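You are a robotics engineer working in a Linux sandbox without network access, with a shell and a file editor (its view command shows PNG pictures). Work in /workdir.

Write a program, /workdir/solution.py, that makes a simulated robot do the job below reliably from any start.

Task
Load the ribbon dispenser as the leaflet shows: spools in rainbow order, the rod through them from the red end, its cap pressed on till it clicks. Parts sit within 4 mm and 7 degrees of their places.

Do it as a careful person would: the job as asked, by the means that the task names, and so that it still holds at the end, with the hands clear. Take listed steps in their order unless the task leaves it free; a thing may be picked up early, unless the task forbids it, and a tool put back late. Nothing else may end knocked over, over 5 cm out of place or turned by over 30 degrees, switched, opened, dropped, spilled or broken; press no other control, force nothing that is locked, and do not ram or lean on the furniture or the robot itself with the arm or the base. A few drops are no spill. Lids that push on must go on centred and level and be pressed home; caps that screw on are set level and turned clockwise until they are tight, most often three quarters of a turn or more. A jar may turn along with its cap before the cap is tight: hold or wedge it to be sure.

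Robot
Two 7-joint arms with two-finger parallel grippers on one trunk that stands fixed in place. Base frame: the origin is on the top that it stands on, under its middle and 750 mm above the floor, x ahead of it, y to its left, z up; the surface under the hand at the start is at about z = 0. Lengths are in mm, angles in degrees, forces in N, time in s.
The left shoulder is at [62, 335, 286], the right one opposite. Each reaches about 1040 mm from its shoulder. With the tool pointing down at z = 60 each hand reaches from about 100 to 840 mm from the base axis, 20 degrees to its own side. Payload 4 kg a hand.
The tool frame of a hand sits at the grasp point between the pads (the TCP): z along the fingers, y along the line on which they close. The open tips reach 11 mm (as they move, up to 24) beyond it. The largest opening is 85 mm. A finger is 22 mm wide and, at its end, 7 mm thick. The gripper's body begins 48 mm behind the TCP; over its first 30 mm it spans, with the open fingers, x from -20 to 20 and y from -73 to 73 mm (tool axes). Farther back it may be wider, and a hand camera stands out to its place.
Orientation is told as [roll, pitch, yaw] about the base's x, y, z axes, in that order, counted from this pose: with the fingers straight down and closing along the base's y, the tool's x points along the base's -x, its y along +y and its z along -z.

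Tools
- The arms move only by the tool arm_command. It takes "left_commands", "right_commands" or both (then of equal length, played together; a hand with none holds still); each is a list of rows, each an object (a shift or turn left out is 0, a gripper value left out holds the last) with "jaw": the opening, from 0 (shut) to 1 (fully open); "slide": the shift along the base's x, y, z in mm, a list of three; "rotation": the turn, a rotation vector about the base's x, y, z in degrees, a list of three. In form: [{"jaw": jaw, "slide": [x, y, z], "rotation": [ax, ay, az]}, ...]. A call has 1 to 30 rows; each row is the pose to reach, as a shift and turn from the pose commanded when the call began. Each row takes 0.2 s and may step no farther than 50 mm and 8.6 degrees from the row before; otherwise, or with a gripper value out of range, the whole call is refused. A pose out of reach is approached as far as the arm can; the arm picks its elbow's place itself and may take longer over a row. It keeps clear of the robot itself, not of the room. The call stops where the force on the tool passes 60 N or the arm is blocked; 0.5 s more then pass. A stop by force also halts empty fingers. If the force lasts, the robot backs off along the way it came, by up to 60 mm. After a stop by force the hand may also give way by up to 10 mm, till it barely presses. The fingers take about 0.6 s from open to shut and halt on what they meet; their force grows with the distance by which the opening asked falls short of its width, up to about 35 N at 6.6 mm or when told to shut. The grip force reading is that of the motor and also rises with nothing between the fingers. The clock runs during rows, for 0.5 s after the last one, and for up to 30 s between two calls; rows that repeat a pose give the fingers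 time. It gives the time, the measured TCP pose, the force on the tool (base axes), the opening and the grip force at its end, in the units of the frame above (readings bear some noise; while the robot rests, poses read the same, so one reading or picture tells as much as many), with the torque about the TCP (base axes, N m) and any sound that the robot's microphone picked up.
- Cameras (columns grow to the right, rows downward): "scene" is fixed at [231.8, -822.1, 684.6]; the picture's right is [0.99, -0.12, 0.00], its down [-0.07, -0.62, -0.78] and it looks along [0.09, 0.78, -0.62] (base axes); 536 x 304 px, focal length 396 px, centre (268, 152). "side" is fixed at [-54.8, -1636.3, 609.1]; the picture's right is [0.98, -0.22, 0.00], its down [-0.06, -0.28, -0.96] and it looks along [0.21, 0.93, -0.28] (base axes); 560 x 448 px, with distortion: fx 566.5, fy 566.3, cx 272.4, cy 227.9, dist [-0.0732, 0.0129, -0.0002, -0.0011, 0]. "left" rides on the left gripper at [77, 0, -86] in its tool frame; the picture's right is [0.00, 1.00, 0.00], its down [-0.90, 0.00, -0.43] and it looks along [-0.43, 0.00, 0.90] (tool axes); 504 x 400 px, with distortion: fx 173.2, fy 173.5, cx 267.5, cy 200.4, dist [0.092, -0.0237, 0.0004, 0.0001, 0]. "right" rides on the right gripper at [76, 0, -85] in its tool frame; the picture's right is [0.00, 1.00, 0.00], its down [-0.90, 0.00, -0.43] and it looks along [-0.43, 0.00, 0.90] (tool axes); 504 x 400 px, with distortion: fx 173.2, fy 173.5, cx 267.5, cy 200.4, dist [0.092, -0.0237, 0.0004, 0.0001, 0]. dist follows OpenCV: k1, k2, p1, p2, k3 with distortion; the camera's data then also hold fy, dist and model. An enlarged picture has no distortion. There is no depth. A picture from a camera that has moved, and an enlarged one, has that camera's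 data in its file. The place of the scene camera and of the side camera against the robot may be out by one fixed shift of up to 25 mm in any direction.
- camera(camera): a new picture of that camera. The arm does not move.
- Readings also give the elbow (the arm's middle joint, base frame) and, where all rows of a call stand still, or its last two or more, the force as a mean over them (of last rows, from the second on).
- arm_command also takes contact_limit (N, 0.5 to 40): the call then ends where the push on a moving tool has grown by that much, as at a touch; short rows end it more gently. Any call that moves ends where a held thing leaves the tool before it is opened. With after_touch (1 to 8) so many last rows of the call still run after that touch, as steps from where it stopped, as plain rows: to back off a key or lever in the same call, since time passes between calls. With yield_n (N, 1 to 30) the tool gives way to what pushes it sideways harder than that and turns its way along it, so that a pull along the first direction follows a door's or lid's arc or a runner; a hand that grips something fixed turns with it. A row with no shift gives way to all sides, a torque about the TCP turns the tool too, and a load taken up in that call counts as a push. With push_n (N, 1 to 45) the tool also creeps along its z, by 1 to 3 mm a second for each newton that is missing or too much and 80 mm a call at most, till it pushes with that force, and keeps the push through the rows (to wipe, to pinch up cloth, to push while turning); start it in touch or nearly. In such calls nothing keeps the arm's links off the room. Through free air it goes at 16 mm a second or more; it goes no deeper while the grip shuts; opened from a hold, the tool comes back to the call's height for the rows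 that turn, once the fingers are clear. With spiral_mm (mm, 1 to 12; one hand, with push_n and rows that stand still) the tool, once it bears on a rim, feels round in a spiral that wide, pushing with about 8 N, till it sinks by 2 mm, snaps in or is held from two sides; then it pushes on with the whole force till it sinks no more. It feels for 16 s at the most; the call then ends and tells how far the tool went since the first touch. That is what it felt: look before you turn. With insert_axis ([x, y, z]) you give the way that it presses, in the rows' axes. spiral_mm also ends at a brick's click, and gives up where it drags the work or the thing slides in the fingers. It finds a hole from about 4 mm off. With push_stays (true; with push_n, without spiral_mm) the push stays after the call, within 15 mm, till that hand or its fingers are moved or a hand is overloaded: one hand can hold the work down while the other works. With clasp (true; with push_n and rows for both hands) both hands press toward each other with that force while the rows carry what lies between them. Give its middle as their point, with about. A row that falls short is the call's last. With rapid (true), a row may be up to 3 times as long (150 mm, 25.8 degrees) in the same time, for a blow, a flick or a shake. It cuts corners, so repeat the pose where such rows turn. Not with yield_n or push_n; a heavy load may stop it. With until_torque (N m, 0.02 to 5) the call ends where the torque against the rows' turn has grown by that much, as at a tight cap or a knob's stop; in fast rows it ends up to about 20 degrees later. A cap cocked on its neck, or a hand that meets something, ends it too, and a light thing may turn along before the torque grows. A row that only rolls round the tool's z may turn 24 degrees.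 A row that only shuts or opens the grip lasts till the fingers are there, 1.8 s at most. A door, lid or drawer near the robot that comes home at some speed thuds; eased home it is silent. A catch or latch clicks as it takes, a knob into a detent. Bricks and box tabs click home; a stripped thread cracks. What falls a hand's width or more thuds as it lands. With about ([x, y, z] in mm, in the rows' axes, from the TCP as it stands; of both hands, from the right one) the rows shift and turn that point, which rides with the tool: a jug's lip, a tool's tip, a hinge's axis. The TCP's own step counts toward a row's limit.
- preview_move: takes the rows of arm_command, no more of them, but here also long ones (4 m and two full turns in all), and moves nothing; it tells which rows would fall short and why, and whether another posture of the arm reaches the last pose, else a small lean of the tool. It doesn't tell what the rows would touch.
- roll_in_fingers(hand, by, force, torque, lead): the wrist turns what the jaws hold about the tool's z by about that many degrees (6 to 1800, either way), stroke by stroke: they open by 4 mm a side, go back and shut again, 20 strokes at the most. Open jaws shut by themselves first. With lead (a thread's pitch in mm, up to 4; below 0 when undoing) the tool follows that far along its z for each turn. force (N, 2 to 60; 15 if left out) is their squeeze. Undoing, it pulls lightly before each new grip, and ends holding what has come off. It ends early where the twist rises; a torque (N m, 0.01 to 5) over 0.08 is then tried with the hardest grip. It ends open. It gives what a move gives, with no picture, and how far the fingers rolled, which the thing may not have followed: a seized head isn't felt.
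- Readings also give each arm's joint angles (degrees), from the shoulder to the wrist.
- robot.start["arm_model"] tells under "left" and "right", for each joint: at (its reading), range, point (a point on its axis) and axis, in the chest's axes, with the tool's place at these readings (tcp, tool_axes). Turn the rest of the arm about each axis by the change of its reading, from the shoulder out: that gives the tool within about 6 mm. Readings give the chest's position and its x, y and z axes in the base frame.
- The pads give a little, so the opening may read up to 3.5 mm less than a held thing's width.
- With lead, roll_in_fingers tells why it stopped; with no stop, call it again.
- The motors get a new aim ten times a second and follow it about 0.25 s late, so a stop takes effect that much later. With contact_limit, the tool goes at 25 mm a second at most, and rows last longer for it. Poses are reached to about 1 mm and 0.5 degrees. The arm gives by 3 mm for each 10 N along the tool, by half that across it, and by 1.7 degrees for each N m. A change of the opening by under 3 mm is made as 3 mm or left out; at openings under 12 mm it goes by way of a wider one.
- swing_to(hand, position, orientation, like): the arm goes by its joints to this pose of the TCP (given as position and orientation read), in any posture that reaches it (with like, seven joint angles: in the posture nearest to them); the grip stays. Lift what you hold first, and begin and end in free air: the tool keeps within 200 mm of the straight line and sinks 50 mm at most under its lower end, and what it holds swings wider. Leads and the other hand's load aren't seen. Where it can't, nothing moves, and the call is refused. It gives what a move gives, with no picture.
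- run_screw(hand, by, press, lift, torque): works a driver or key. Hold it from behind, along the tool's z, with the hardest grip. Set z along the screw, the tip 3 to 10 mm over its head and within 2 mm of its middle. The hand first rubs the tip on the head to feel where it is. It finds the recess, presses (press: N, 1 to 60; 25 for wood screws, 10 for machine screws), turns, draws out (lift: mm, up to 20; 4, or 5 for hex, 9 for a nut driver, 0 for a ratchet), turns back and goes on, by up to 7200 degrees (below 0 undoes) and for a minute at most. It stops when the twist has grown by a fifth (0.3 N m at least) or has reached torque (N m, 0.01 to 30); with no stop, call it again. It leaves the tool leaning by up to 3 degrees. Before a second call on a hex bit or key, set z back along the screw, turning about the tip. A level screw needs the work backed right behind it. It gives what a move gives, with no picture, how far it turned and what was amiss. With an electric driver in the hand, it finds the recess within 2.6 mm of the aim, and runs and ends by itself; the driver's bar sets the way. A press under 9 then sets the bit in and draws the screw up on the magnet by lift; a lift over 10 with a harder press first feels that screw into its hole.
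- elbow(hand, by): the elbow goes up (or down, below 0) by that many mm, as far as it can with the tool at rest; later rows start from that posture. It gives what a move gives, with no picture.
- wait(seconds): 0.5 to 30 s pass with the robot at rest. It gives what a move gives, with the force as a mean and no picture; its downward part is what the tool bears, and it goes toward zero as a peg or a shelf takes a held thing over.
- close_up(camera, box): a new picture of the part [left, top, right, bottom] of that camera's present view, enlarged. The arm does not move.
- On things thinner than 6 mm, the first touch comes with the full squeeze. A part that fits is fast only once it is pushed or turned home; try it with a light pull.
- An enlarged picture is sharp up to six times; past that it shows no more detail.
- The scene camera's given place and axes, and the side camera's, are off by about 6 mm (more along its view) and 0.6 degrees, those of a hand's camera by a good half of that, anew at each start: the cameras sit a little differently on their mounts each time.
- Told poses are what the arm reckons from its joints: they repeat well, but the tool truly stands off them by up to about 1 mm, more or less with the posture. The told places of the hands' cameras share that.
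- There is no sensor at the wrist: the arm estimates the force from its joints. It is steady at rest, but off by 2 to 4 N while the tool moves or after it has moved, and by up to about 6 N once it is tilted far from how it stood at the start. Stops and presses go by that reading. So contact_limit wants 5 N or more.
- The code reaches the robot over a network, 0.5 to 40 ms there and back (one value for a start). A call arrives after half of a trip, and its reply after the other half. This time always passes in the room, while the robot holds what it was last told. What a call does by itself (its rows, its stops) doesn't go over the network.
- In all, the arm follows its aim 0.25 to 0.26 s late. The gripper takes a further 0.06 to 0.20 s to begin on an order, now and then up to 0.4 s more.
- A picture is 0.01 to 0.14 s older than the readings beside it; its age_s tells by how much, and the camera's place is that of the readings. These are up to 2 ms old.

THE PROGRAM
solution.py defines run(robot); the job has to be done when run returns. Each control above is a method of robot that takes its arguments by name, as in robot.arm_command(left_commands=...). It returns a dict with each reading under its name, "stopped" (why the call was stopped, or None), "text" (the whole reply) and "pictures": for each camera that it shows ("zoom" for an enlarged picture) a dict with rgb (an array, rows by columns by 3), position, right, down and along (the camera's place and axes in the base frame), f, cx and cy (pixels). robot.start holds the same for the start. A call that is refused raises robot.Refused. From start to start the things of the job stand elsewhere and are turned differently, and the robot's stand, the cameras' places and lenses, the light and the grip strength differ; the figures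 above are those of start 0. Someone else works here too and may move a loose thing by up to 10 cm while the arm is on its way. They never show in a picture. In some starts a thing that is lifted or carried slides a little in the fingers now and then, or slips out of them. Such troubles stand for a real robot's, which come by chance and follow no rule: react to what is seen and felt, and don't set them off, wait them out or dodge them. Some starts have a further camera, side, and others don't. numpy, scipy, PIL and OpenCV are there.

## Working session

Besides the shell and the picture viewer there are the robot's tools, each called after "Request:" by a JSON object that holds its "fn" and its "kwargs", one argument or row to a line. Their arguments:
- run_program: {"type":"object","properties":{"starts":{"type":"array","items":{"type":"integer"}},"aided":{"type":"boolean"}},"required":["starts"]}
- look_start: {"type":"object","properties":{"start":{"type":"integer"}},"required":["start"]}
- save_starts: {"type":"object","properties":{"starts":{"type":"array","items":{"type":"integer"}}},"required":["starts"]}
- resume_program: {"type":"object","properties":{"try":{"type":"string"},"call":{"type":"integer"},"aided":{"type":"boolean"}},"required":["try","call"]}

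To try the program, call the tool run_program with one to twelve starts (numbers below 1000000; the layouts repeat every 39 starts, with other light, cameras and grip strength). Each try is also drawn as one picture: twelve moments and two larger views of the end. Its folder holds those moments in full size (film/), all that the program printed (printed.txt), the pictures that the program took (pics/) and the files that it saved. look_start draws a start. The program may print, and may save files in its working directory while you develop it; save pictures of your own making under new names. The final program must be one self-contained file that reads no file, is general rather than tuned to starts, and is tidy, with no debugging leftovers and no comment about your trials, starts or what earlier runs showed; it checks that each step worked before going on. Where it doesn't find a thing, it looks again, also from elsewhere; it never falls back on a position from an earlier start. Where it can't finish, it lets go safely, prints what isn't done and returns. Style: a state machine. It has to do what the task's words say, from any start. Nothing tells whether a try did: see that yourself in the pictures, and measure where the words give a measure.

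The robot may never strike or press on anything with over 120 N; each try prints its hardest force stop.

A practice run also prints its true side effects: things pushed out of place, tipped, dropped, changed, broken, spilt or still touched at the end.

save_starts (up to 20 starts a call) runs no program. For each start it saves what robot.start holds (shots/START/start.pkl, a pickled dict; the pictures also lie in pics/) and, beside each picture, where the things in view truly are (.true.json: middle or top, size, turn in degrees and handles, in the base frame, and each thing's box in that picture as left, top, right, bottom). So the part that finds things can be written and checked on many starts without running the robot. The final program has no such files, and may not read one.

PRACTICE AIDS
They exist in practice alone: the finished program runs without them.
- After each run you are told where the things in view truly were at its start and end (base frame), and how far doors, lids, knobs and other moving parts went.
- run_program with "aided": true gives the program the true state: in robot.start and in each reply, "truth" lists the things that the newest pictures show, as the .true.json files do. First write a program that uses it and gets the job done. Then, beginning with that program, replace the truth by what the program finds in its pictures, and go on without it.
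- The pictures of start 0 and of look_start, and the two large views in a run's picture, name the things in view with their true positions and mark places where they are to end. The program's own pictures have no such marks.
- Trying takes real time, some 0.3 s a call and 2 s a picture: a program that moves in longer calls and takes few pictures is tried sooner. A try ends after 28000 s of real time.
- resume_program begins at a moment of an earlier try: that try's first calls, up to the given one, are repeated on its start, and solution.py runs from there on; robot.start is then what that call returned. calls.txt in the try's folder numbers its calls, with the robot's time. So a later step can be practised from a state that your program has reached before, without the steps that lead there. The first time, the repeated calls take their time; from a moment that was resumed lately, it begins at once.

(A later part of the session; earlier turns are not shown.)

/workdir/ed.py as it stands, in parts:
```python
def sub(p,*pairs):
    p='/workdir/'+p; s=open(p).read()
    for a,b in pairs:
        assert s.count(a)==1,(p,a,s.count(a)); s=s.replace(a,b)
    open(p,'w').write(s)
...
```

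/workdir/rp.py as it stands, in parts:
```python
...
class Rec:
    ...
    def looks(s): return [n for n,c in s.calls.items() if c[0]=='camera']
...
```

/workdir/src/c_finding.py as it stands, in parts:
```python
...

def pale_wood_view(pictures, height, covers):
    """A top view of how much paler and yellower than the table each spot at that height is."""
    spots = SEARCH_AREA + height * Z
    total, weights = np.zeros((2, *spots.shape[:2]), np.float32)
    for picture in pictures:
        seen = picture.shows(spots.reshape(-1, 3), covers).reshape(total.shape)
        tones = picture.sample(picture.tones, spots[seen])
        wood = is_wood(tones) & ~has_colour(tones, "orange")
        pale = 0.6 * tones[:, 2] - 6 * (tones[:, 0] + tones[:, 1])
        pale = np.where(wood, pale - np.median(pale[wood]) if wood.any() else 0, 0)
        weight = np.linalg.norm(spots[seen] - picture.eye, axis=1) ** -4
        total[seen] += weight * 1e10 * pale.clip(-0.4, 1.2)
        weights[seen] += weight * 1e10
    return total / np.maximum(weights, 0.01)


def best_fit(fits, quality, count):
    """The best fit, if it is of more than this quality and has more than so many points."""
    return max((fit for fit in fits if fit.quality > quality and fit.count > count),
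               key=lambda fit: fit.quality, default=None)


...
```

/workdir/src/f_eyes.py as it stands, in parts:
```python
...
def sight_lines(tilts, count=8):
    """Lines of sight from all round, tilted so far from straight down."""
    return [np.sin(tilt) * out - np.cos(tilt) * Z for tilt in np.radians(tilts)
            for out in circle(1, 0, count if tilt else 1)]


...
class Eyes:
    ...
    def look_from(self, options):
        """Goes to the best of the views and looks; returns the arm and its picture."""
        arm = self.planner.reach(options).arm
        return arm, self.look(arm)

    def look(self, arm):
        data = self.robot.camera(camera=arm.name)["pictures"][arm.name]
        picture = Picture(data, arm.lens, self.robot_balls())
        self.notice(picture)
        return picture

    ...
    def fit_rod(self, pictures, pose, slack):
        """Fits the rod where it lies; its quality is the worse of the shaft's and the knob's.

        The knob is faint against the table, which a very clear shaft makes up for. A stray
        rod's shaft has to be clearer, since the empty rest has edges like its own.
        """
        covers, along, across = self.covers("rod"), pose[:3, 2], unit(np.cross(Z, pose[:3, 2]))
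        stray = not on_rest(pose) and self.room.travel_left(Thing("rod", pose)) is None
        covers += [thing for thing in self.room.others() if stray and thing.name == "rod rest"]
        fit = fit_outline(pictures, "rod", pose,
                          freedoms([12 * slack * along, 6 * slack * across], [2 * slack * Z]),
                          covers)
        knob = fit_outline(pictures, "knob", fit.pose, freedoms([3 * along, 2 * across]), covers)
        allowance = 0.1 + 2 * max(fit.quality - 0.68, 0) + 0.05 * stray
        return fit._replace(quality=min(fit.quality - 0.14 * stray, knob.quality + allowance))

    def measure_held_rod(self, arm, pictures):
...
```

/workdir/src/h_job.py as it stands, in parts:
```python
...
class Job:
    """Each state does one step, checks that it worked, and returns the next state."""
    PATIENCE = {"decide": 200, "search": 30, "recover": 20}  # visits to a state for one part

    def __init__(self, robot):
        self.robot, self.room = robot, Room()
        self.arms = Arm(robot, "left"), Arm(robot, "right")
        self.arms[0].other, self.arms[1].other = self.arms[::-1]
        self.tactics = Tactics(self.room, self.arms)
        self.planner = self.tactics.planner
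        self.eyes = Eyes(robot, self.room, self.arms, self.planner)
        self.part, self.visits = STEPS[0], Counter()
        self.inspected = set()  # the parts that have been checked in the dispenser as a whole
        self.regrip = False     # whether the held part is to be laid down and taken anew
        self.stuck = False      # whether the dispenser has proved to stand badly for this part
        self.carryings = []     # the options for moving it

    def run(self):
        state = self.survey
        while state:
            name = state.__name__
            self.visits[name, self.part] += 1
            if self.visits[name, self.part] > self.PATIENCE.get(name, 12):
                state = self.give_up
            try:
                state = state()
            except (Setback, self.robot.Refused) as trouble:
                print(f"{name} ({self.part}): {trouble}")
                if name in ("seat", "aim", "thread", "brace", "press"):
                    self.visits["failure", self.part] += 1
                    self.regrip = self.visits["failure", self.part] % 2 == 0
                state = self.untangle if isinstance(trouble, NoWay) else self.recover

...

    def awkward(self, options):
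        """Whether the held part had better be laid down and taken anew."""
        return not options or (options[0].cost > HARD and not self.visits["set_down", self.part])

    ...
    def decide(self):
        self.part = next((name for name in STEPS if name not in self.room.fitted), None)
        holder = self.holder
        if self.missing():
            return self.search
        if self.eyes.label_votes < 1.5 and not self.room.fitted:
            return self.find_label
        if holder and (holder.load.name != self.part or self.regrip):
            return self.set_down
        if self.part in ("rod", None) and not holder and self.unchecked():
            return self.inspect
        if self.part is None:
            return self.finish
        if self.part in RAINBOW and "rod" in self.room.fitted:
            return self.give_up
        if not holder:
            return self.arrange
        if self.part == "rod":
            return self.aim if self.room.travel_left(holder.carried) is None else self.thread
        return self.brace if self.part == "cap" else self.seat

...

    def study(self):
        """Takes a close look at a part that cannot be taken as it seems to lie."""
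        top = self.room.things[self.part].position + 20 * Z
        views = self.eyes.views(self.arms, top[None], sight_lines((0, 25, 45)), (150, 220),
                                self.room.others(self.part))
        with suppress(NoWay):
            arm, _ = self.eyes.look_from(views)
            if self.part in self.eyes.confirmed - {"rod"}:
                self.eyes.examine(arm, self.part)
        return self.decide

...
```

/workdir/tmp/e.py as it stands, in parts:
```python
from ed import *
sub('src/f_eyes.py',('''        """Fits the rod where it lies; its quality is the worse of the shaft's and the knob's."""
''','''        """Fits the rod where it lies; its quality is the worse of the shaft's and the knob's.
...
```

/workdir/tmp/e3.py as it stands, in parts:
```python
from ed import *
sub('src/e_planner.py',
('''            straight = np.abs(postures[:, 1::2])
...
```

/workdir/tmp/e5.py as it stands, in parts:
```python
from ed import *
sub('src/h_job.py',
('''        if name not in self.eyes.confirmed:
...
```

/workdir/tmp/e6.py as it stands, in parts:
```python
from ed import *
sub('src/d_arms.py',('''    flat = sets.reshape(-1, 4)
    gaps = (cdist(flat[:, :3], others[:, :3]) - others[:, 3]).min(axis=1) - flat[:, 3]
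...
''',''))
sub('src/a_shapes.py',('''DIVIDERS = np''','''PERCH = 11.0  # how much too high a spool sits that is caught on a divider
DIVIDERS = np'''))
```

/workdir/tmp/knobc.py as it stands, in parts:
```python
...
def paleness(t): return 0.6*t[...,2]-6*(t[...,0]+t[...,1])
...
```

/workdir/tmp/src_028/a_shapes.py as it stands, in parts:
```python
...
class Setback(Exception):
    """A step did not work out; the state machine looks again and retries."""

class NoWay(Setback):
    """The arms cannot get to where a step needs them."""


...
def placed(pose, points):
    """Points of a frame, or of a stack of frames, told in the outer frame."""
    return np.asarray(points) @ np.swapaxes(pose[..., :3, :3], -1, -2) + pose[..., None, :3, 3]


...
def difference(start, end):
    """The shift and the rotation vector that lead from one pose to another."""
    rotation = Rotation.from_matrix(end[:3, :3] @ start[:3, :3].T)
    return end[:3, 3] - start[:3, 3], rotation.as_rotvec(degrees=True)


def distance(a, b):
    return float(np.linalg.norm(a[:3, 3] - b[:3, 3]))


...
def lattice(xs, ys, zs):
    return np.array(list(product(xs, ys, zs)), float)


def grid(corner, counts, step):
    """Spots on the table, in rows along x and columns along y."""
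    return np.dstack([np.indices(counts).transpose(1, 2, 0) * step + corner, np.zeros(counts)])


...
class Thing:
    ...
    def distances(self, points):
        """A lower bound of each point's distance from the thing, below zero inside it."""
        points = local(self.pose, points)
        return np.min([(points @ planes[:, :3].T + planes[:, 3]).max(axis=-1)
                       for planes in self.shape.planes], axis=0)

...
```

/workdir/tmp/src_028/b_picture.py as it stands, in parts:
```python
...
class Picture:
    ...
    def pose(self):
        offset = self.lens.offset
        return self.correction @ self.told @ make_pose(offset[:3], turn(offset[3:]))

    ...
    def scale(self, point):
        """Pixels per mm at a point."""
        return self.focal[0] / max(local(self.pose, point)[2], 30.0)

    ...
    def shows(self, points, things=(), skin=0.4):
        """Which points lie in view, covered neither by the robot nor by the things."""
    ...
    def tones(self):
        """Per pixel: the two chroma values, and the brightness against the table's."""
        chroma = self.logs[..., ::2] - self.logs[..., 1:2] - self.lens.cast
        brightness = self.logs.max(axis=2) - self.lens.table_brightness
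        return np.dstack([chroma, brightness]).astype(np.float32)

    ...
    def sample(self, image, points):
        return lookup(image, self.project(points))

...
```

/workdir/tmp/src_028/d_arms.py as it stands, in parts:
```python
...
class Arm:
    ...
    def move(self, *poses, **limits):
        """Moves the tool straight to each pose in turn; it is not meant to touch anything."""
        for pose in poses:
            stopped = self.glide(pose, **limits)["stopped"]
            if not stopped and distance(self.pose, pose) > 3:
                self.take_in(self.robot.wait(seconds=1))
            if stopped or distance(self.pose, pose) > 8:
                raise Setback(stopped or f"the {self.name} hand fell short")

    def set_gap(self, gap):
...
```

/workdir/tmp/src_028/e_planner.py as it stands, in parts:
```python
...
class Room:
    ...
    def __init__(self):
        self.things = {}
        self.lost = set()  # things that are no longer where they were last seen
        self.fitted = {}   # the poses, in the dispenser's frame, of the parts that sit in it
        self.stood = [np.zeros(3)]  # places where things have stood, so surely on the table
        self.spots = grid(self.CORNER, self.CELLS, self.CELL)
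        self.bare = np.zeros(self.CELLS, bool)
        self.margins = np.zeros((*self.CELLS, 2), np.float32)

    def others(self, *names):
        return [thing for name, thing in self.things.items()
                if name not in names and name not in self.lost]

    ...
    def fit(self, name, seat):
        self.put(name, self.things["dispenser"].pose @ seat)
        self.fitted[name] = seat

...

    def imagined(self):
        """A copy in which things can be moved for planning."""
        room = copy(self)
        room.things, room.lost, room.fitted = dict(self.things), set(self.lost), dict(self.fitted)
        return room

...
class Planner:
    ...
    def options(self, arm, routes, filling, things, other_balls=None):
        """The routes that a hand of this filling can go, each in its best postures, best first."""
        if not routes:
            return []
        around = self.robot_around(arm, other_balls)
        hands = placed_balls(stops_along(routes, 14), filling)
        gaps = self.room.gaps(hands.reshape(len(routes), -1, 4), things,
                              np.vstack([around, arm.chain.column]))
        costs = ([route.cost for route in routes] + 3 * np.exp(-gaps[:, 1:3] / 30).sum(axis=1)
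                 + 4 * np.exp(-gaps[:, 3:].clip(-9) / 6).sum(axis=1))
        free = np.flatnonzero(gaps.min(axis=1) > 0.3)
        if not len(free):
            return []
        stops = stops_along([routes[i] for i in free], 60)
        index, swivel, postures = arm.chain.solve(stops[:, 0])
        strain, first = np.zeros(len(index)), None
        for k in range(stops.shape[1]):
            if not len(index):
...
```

```bash
cd /workdir && cat > tmp/e1.py <<'E'
from ed import *
sub('src/c_finding.py',('''        pale = 0.6 * tones[:, 2] - 6 * (tones[:, 0] + tones[:, 1])
        pale = np.where(wood,''','''        pale = paleness(tones)
        pale = np.where(wood,'''),
('''def pale_wood_view(pictures, height, covers):
    """A top view of how much paler and yellower than the table each spot at that height is."""''','''def paleness(tones):
    """How light and how yellow tones are, which tells the pale wood from the brown."""
    return 0.6 * tones[:, 2] - 6 * (tones[:, 0] + tones[:, 1])


def pale_wood_view(pictures, height, covers):
    """A top view of how much paler than the table each spot at that height is."""'''),
('''def best_fit(fits, quality, count):''','''def lacks_knob(pictures, pose, covers):
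    """Whether a rod is seen to be as pale at its knob's place as on its shaft."""
    points = placed(pose, lattice((0,), (0,), (-6, 0, 6, 25, 40, 55)))
    steps = [np.diff(paleness(picture.sample(picture.tones, points)).reshape(2, 3).mean(axis=1))
             for picture in pictures
             if picture.shows(points, covers).all() and picture.scale(points[0]) > 0.35]
    return bool(steps) and np.median(steps) < 0.45


def best_fit(fits, quality, count):'''))
sub('src/f_eyes.py',('''        return fit._replace(quality=min(fit.quality - 0.14 * stray, knob.quality + allowance))
''','''        quality = min(fit.quality - 0.14 * stray, knob.quality + allowance)
        return fit._replace(quality=0.0 if lacks_knob(pictures, fit.pose, covers) else quality)
'''),
('''    def look(self, arm):
''','''    def look_at(self, name, distances):
        """Looks at one thing from about so far away; returns the arm that looks."""
        top = self.room.things[name].position + 20 * Z
        return self.look_from(self.views(self.arms, top[None], sight_lines((0, 25, 45)), distances,
                                         self.room.others(name, *self.room.fitted)))[0]

    def look(self, arm):
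'''))
sub('src/e_planner.py',('''        self.spots = grid(self.CORNER''','''        self.mishaps = []  # the tool's poses at which a step has gone wrong
        self.spots = grid(self.CORNER'''),
('''    def imagined(self):''','''    def wariness(self, tool):
        """The cost of bringing a hand to where, and as, a step has gone wrong before."""
        changes = [np.linalg.norm(difference(mishap, tool), axis=1) for mishap in self.mishaps]
        return sum(12 * np.exp(-shift / 150 - twist / 25) for shift, twist in changes)

    def imagined(self):'''),
('''        costs = ([route.cost for route in routes] + 3 * np.exp(-gaps[:, 1:3] / 30).sum(axis=1)
''','''        costs = ([route.cost + self.room.wariness(route.poses[0]) for route in routes]
                 + 3 * np.exp(-gaps[:, 1:3] / 30).sum(axis=1)
'''))
sub('src/a_shapes.py',('''class NoWay(Setback):''','''class Bump(Setback):
    """A hand met something where the way seemed free."""


class NoWay(Setback):'''))
sub('src/d_arms.py',('''            if stopped or distance(self.pose, pose) > 8:
                raise Setback(stopped or f"the {self.name} hand fell short")
''','''            if stopped and "left the tool" in stopped:
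                raise Setback(stopped)
            if stopped or distance(self.pose, pose) > 8:
                raise Bump(stopped or f"the {self.name} hand fell short")
'''))
sub('src/h_job.py',('''    PATIENCE = {"decide": 200, "search": 30, "recover": 20}  # visits to a state for one part
''','''    # How often a state may be visited for one part, if more than twelve times.
    PATIENCE = {"decide": 300, "review": 60, "search": 40, "recover": 20, "arrange": 20, "fetch": 20}
'''),
('''        self.regrip = False     #''','''        self.suspects = []      # the things that a hand may have met
        self.regrip = False     #'''),
('''                state = self.untangle if''','''                if isinstance(trouble, Bump):
                    self.note_bump(min(self.arms, key=lambda arm: arm.pose[2, 3]).pose)
                state = self.untangle if'''),
('''    def awkward(self, options):''','''    def note_bump(self, tool):
        self.room.mishaps.append(tool)
        gaps = {thing.name: thing.distances(tool[None, :3, 3])[0]
                for thing in self.room.others("leaflet", "rod rest", *self.room.fitted)}
        self.suspects = [name for name in sorted(gaps, key=gaps.get) if gaps[name] < 200]

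    def awkward(self, options):'''),
('''        if self.eyes.label_votes < 1.5''','''        if self.suspects:
            return self.review
        if self.eyes.label_votes < 1.5'''),
('''    def study(self):
        """Takes a close look at a part that cannot be taken as it seems to lie."""
        top = self.room.things[self.part].position + 20 * Z
        views = self.eyes.views(self.arms, top[None], sight_lines((0, 25, 45)), (150, 220),
                                self.room.others(self.part))
        with suppress(NoWay):
            arm, _ = self.eyes.look_from(views)
''','''    def review(self):
        """Looks at the things round the place of a bump, since one of them may have been moved."""
        name, *self.suspects = self.suspects
        with suppress(NoWay):
            self.eyes.look_at(name, (210, 280))
            self.suspects = [other for other in self.suspects if other not in self.eyes.confirmed]
        return self.decide

    def study(self):
        """Takes a close look at a part that cannot be taken as it seems to lie."""
        with suppress(NoWay):
            arm = self.eyes.look_at(self.part, (150, 220))
'''))
E
./py tmp/e1.py; sed -n 280,400p src/e_planner.py; cat x_log.py | head -60
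```

```text
            return None
        if tolls(self.between(*ends)).max() < 25:
            return ends
        points = np.vstack([ends, self.waypoints(arm, ends)])
        point_tolls = np.append([0, 0], tolls(points[2:]))
        points, point_tolls = points[point_tolls < np.inf], point_tolls[point_tolls < np.inf]
        extra = point_tolls + 0.1 * (arm.chain.forward(points)[0][:, 2, 3] - 250).clip(0)
        lengths = (cdist(points, points, "chebyshev") + 0.3 * cdist(points, points) + 25
                   + extra + extra[:, None])
        checked, best, least = set(), None, np.inf
        for _ in range(250):
            reached, before = dijkstra(lengths, indices=1, return_predecessors=True)
            if reached[0] > least - 20 or before[0] < 0:
                break
            chain = [0]
            while chain[-1] != 1:
                chain.append(before[chain[-1]])
            for a, b in zip(chain, chain[1:]):
                if (a, b) not in checked:
                    checked |= {(a, b), (b, a)}
                    toll = 2 * tolls(self.between(points[a], points[b])).max()
                    lengths[a, b] = lengths[b, a] = lengths[a, b] + toll
                if np.isinf(lengths[a, b]):
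                    break
            length = lengths[chain[:-1], chain[1:]].sum()
            if length < least:
                best, least = points[chain], length
        if best is not None:
            self.trodden[arm] = np.vstack([self.trodden[arm][-40:], best[1:-1]])
        return best

    def swing(self, arm, start, end):
        """Swings along one line of a path; in parts, if the tool would stray or the arm refuses."""
        places = arm.chain.forward(self.between(start, end))[0][:, :3, 3]
        stray = np.linalg.norm(places - np.linspace(places[0], places[-1], len(places)), axis=1)
        short = np.abs(end - start).max() < 20
        if short or (stray.max() < 130 and places[:, 2].min() > places[[0, -1], 2].min() - 25):
            try:
                reply = arm.swing(end)
            except arm.robot.Refused:
                reply = arm.glide(arm.chain.forward(end[None])[0][0]) if short else None
            if reply:
                if reply["stopped"]:
                    raise Setback(reply["stopped"])
                return
        self.swing(arm, start, (start + end) / 2)
        self.swing(arm, (start + end) / 2, end)

    def lead(self, arm, goal):
        """Leads an arm to a posture around the other arm; tells whether there was a way."""
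        path = self.path(arm, goal, self.robot_around(arm, arm.other.body()[0]))
        for start, end in zip(path, path[1:]) if path is not None else ():
            if np.abs(end - start).max() > 0.5:
                self.swing(arm, start, end)
        return path is not None

    def make_way(self, arm, swept):
        """Takes an arm out of the space that the other one is about to sweep."""
        if arm.claim is not None or ball_gaps(arm.body(), swept)[0] > 50:
            return
        foot, routes = arm.chain.shoulder * (1, 1, 0), []
        for out, (reach, height, lean), roll in product(
                circle(1, 0, 18), ((300, 200, 0), (300, 330, 0), (220, 280, -0.4), (420, 330, 0)),
                (-90, 0, 90)):
            pose = aimed(foot + out * reach + height * Z, out * lean - Z, turn(roll * Z) @ out)
            routes.append(route_by(pose, cost=angle(out, X + 0.6 * unit(foot)) / 20))
        for rest in self.errands(arm, routes, swept)[::4]:
            if self.lead(arm, rest.posture):
                return

    def shared_space(self):
        """The balls of the space over the dispenser, where an idle arm would fence the other in."""
        space = balls(lattice((-120, 0, 120), (0,), (80, 200)), 90)
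        return [placed_balls(thing.pose, space) for thing in self.room.others()
                if thing.name == "dispenser"]

    def part_arms(self):
        """Takes the arms out of the shared space and well away from each other."""
        for arm in self.arms * 2:
            self.make_way(arm, np.vstack([arm.other.body()[0] + (0, 0, 0, 60),
                                          *self.shared_space()]))

    def reach(self, options):
        """Leads an arm to the start of the best option that it can get to, and returns that."""
        tried = []
        for option in options:
            arm = option.arm
            if len(tried) == 8:
                break
            if any(arm is old.arm and travel(old.posture, option.posture) < 0.4 for old in tried):
                continue
            tried.append(option)
            path = self.path(arm, option.posture, self.robot_around(arm))
            if path is None:
                continue
            path = [*path, option.last]
            postures = np.vstack([self.between(a, b)[::-3] for a, b in zip(path, path[1:])])
            swept = arm.body(postures).reshape(-1, 4)
            for space in (self.shared_space(), []):
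                self.make_way(arm.other, np.vstack([swept[swept[:, 3] > 14], *space]))
            if self.lead(arm, option.posture):
                return option
        raise NoWay("no arm has a free way there")

    def reach_both(self, first, second):
        """Leads each arm to one of its options, in an order that fences neither of them in."""
        for order in ((first, second), (second, first)):
            for arm in self.arms:
                arm.claim = None
            with suppress(NoWay):
                for options in order:
                    arm = self.reach(options).arm
                    arm.claim = arm.body()[0]
                return
        raise NoWay("the arms are in each other's way")




# ---- dev only: logging
import pickle as _pk, time as _time, traceback as _tb, functools as _ft
np.set_printoptions(precision=1,suppress=True,linewidth=200)
_L=open('log.txt','w'); _S=dict(t=0,n=0,truth={},pic=None); _P=[]
def _log(*a): print(f"{_S['t']:6.1f} #{_S['n']}",*a,file=_L,flush=True)
class _Proxy:
    def __init__(s,r): s.r=r; s.start=r.start; s.Refused=r.Refused; _S['truth']=truth_things(r.start.get('truth',[])); _P.append(('start',r.start))
    def __getattr__(s,k):
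        def f(**a):
            try: o=getattr(s.r,k)(**a)
            except s.Refused as e: _log('REFUSED',k,str(e)[:200]); _P.append(('refused',_S['n'],a)); raise
            _S['n']+=1; _S['t']=o.get('time_s',_S['t'])
            if 'truth' in o: _S['truth'].update(truth_things(o['truth'])); _S['raw']=o['truth']
            extra=[l for l in o['text'].split('\n') if any(w in l.lower() for w in('sound','click','thud','heard','slid','slip'))]
            if o['stopped'] or extra: _log('   !',k,(o['stopped'] or '')[:70],[e[:150] for e in extra],[np.array(o[h+'_force']) for h in('left','right')])
            _P.append((k,a,o)); return o
        return f
def _err(name,pose):
    t=_S['truth'].get(name)
    if t is None: return ''
    k=0 if name=='dispenser' else 2
    return f"{(pose[:3,3]-t.position)}{angle(pose[:3,k],t.pose[:3,k]):.1f}"
def _wrap(cls,name,after):
    g=getattr(cls,name)
    @_ft.wraps(g)
    def f(s,*a,**k):
        r=g(s,*a,**k); after(s,r,*a); return r
    setattr(cls,name,f)
def _state(name):
    g=getattr(Job,name)
    @_ft.wraps(g)
    def f(s):
        if name not in('decide','arrange'): _log('STATE',name,s.part)
        if name not in('decide','survey','relocate'): _P.append(('snap',_S['n'],s.part,{n:t.pose for n,t in s.room.things.items()},dict(s.room.fitted),s.room.bare.copy(),[a.lens.__dict__.copy() for a in s.arms],dict(state=name,lost=set(s.room.lost),stood=list(s.room.stood),loads=[a.load and (a.load.name,a.load.pose) for a in s.arms],claims=[a.claim for a in s.arms],votes=s.eyes.label_votes,sightings=[tuple(x) for x in s.eyes.sightings],moves=dict(s.eyes.moves),inspected=set(s.inspected))))
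        try: return g(s)
        except Setback as e: _log('SETBACK',e); raise
    setattr(Job,name,f)
for _n in [n for n in 'survey decide arrange search find_label inspect fetch set_down relocate seat release aim thread brace press recover untangle study give_up finish'.split() if hasattr(Job,n)]: _state(_n)
_fo=fit_outline; _F=[]
def fit_outline(*a,**k):
    r=_fo(*a,**k); _S['fit']=r; _F.append((a[1],round(r.quality,2),r.count)); del _F[:-30]; return r
_wrap(Eyes,'notice',lambda s,r,p:_log('  look',' '.join(f"{n[:3]}:{distance(s.room.things[n].pose,_S['truth'][n].pose) if n in _S['truth'] else 0:.1f}" for n in sorted(s.confirmed)),'| lost',sorted(s.room.lost),'votes %.1f'%s.label_votes,'leaf'*('leaflet' in s.room.things)))
_wrap(Eyes,'lose',lambda s,r,n:_log('  LOSE',n,_F[-3:]))
_wrap(Eyes,'refer',lambda s,r,p:_log('  refer',_F[-1],placed(p.correction,s.room.things['dispenser'].position[None])[0]-s.room.things['dispenser'].position))
_ml=Arm.hold
def _hold(s,pose):
    old=s.carried.pose; _ml(s,pose); _log('  hold',_F[-2:],local(s.pose,pose[:3,3])-local(s.pose,old[:3,3]),'%.1f'%angle(old[:3,2],pose[:3,2]))
Arm.hold=_hold
_wrap(Eyes,'at_home',lambda s,r,p,n:r is not None and _log('  home?',n,r,_F[-1],local(s.room.things['dispenser'].pose,_S['fit'].pose[:3,3])-HOMES[n][:3,3]))
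_wrap(Planner,'reach',lambda s,r,o:_log('  reach',r.arm.name,'%.1f'%r.cost,r.arm.pose[:3,3],r.arm.pose[:3,2]*10,'dq %.0f'%np.abs(r.arm.posture-r.posture).max()))
_wrap(Arm,'glide',lambda s,r,p,*a:(distance(s.pose,p)>1.2 or np.linalg.norm(difference(s.pose,p)[1])>.6) and _log('  glide off',s.pose[:3,3]-p[:3,3],difference(p,s.pose)[1]))
_wrap(Job,'let_go',lambda s,r,a,*x:0); _lg=Job.let_go
def _let(s,a,*x):
    if s.part=='cap': _log('  let go',a.force)
    _lg(s,a,*x)
Job.let_go=_let
_wrap(Arm,'set_gap',lambda s,r,g:g==0 and _log('  grip %.1f'%s.gap))
def run(robot):
```

```bash
cd /workdir && ls && wc -l src/*.py && cat build.sh && cat x_log.py && cat x_drop.py
```

```text
a1.py
a2.py
a3.py
a4.py
a5.py
a6.py
a7.py
a8.py
a9.py
build.sh
cp.py
dev.py
devtools.py
ed.py
f1.py
f2.py
f3.py
kin0.py
lg
lib0.py
mkres.py
ml.py
mont.py
mp.py
off.py
pics
py
rp.py
runs
shots
sim.py
simall.sh
solution.py
src
start0
survey.py
t1.py
t2.py
t3.py
t4.py
t5.py
tg.py
tk.py
tmp
top.py
tri.py
ts.py
tt.py
x_collect.py
x_drop.py
x_log.py
   277 src/a_shapes.py
   275 src/b_picture.py
   190 src/c_finding.py
   209 src/d_arms.py
   396 src/e_planner.py
   494 src/f_eyes.py
   320 src/g_tactics.py
   512 src/h_job.py
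  2673 total
#!/bin/bash
# build.sh [extra files]: concatenates the parts into solution.py
cd /workdir; cat src/[a-z]_*.py "$@" > solution.py; python -c "import ast;ast.parse(open('solution.py').read())"; wc -l solution.py


# ---- dev only: logging
import pickle as _pk, time as _time, traceback as _tb, functools as _ft
np.set_printoptions(precision=1,suppress=True,linewidth=200)
_L=open('log.txt','w'); _S=dict(t=0,n=0,truth={},pic=None); _P=[]
def _log(*a): print(f"{_S['t']:6.1f} #{_S['n']}",*a,file=_L,flush=True)
class _Proxy:
    def __init__(s,r): s.r=r; s.start=r.start; s.Refused=r.Refused; _S['truth']=truth_things(r.start.get('truth',[])); _P.append(('start',r.start))
    def __getattr__(s,k):
        def f(**a):
            try: o=getattr(s.r,k)(**a)
            except s.Refused as e: _log('REFUSED',k,str(e)[:200]); _P.append(('refused',_S['n'],a)); raise
            _S['n']+=1; _S['t']=o.get('time_s',_S['t'])
            if 'truth' in o: _S['truth'].update(truth_things(o['truth'])); _S['raw']=o['truth']
            extra=[l for l in o['text'].split('\n') if any(w in l.lower() for w in('sound','click','thud','heard','slid','slip'))]
            if o['stopped'] or extra: _log('   !',k,(o['stopped'] or '')[:70],[e[:150] for e in extra],[np.array(o[h+'_force']) for h in('left','right')])
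            _P.append((k,a,o)); return o
        return f
def _err(name,pose):
    t=_S['truth'].get(name)
    if t is None: return ''
    k=0 if name=='dispenser' else 2
    return f"{(pose[:3,3]-t.position)}{angle(pose[:3,k],t.pose[:3,k]):.1f}"
def _wrap(cls,name,after):
    g=getattr(cls,name)
    @_ft.wraps(g)
    def f(s,*a,**k):
        r=g(s,*a,**k); after(s,r,*a); return r
    setattr(cls,name,f)
def _state(name):
    g=getattr(Job,name)
    @_ft.wraps(g)
    def f(s):
        if name not in('decide','arrange'): _log('STATE',name,s.part)
        if name not in('decide','survey','relocate'): _P.append(('snap',_S['n'],s.part,{n:t.pose for n,t in s.room.things.items()},dict(s.room.fitted),s.room.bare.copy(),[a.lens.__dict__.copy() for a in s.arms],dict(state=name,lost=set(s.room.lost),stood=list(s.room.stood),loads=[a.load and (a.load.name,a.load.pose) for a in s.arms],claims=[a.claim for a in s.arms],votes=s.eyes.label_votes,sightings=[tuple(x) for x in s.eyes.sightings],moves=dict(s.eyes.moves),inspected=set(s.inspected))))
        try: return g(s)
        except Setback as e: _log('SETBACK',e); raise
    setattr(Job,name,f)
for _n in [n for n in 'survey decide arrange search find_label inspect fetch set_down relocate seat release aim thread brace press recover untangle study give_up finish'.split() if hasattr(Job,n)]: _state(_n)
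_fo=fit_outline; _F=[]
def fit_outline(*a,**k):
    r=_fo(*a,**k); _S['fit']=r; _F.append((a[1],round(r.quality,2),r.count)); del _F[:-30]; return r
_wrap(Eyes,'notice',lambda s,r,p:_log('  look',' '.join(f"{n[:3]}:{distance(s.room.things[n].pose,_S['truth'][n].pose) if n in _S['truth'] else 0:.1f}" for n in sorted(s.confirmed)),'| lost',sorted(s.room.lost),'votes %.1f'%s.label_votes,'leaf'*('leaflet' in s.room.things)))
_wrap(Eyes,'lose',lambda s,r,n:_log('  LOSE',n,_F[-3:]))
_wrap(Eyes,'refer',lambda s,r,p:_log('  refer',_F[-1],placed(p.correction,s.room.things['dispenser'].position[None])[0]-s.room.things['dispenser'].position))
_ml=Arm.hold
def _hold(s,pose):
    old=s.carried.pose; _ml(s,pose); _log('  hold',_F[-2:],local(s.pose,pose[:3,3])-local(s.pose,old[:3,3]),'%.1f'%angle(old[:3,2],pose[:3,2]))
Arm.hold=_hold
_wrap(Eyes,'at_home',lambda s,r,p,n:r is not None and _log('  home?',n,r,_F[-1],local(s.room.things['dispenser'].pose,_S['fit'].pose[:3,3])-HOMES[n][:3,3]))
_wrap(Planner,'reach',lambda s,r,o:_log('  reach',r.arm.name,'%.1f'%r.cost,r.arm.pose[:3,3],r.arm.pose[:3,2]*10,'dq %.0f'%np.abs(r.arm.posture-r.posture).max()))
_wrap(Arm,'glide',lambda s,r,p,*a:(distance(s.pose,p)>1.2 or np.linalg.norm(difference(s.pose,p)[1])>.6) and _log('  glide off',s.pose[:3,3]-p[:3,3],difference(p,s.pose)[1]))
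_wrap(Job,'let_go',lambda s,r,a,*x:0); _lg=Job.let_go
def _let(s,a,*x):
    if s.part=='cap': _log('  let go',a.force)
    _lg(s,a,*x)
Job.let_go=_let
_wrap(Arm,'set_gap',lambda s,r,g:g==0 and _log('  grip %.1f'%s.gap))
def run(robot):
    t=_time.time(); job=None
    try:
        px=_Proxy(robot)
        if '_RES' in globals():
            px.start,c=_RES; _P[0]=('start',px.start); job=Job(px); job.arms[0].take_in(robot.start); _restore(job,c); _S['n0']=c[1]
            job.survey=getattr(job,c[7]['state'])
        else: job=Job(px)
        job.run()
    except Exception: _tb.print_exc(); _tb.print_exc(file=_L)
    _log('END wall %.0f'%(_time.time()-t),job and [a.lens.offset for a in job.arms]); _L.close()
    print('t=%.0f calls=%d wall=%.0f'%(_S['t'],_S['n'],_time.time()-t)); _pk.dump(_P,open('calls.pkl','wb'))
    import resource; print('peak MB',resource.getrusage(resource.RUSAGE_SELF).ru_maxrss//1024,resource.getrlimit(resource.RLIMIT_AS),resource.getrlimit(resource.RLIMIT_CPU),resource.getrlimit(resource.RLIMIT_DATA))
_wrap(Eyes,'rides_high',lambda s,r,p,n:r and _log('  ! RIDES HIGH',n))


# ---- dev only: lets chosen parts fall, as a slip would
import random as _rd
_DROPS=dict(globals().get('_DROPLIST',{}))
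def _maybe_drop(arm,chance):
    if arm.load and _DROPS.get(arm.load.name,0)>0 and _rd.random()<chance:
        _DROPS[arm.load.name]-=1; _log('  ! TEST DROP',arm.load.name,arm.carried.position)
        arm.command([{'jaw':(arm.gap+8)/85}]*3+[{'jaw':0}]*3); raise Setback('test drop')
_sw=Arm.swing
def _swing(s,q):
    if s.load and _DROPS.get(s.load.name,0)>0 and _rd.random()<.9:
        try: _sw(s,s.posture+(q-s.posture)*_rd.uniform(.1,1))
        except s.robot.Refused: pass
        _maybe_drop(s,1)
    return _sw(s,q)
Arm.swing=_swing
```

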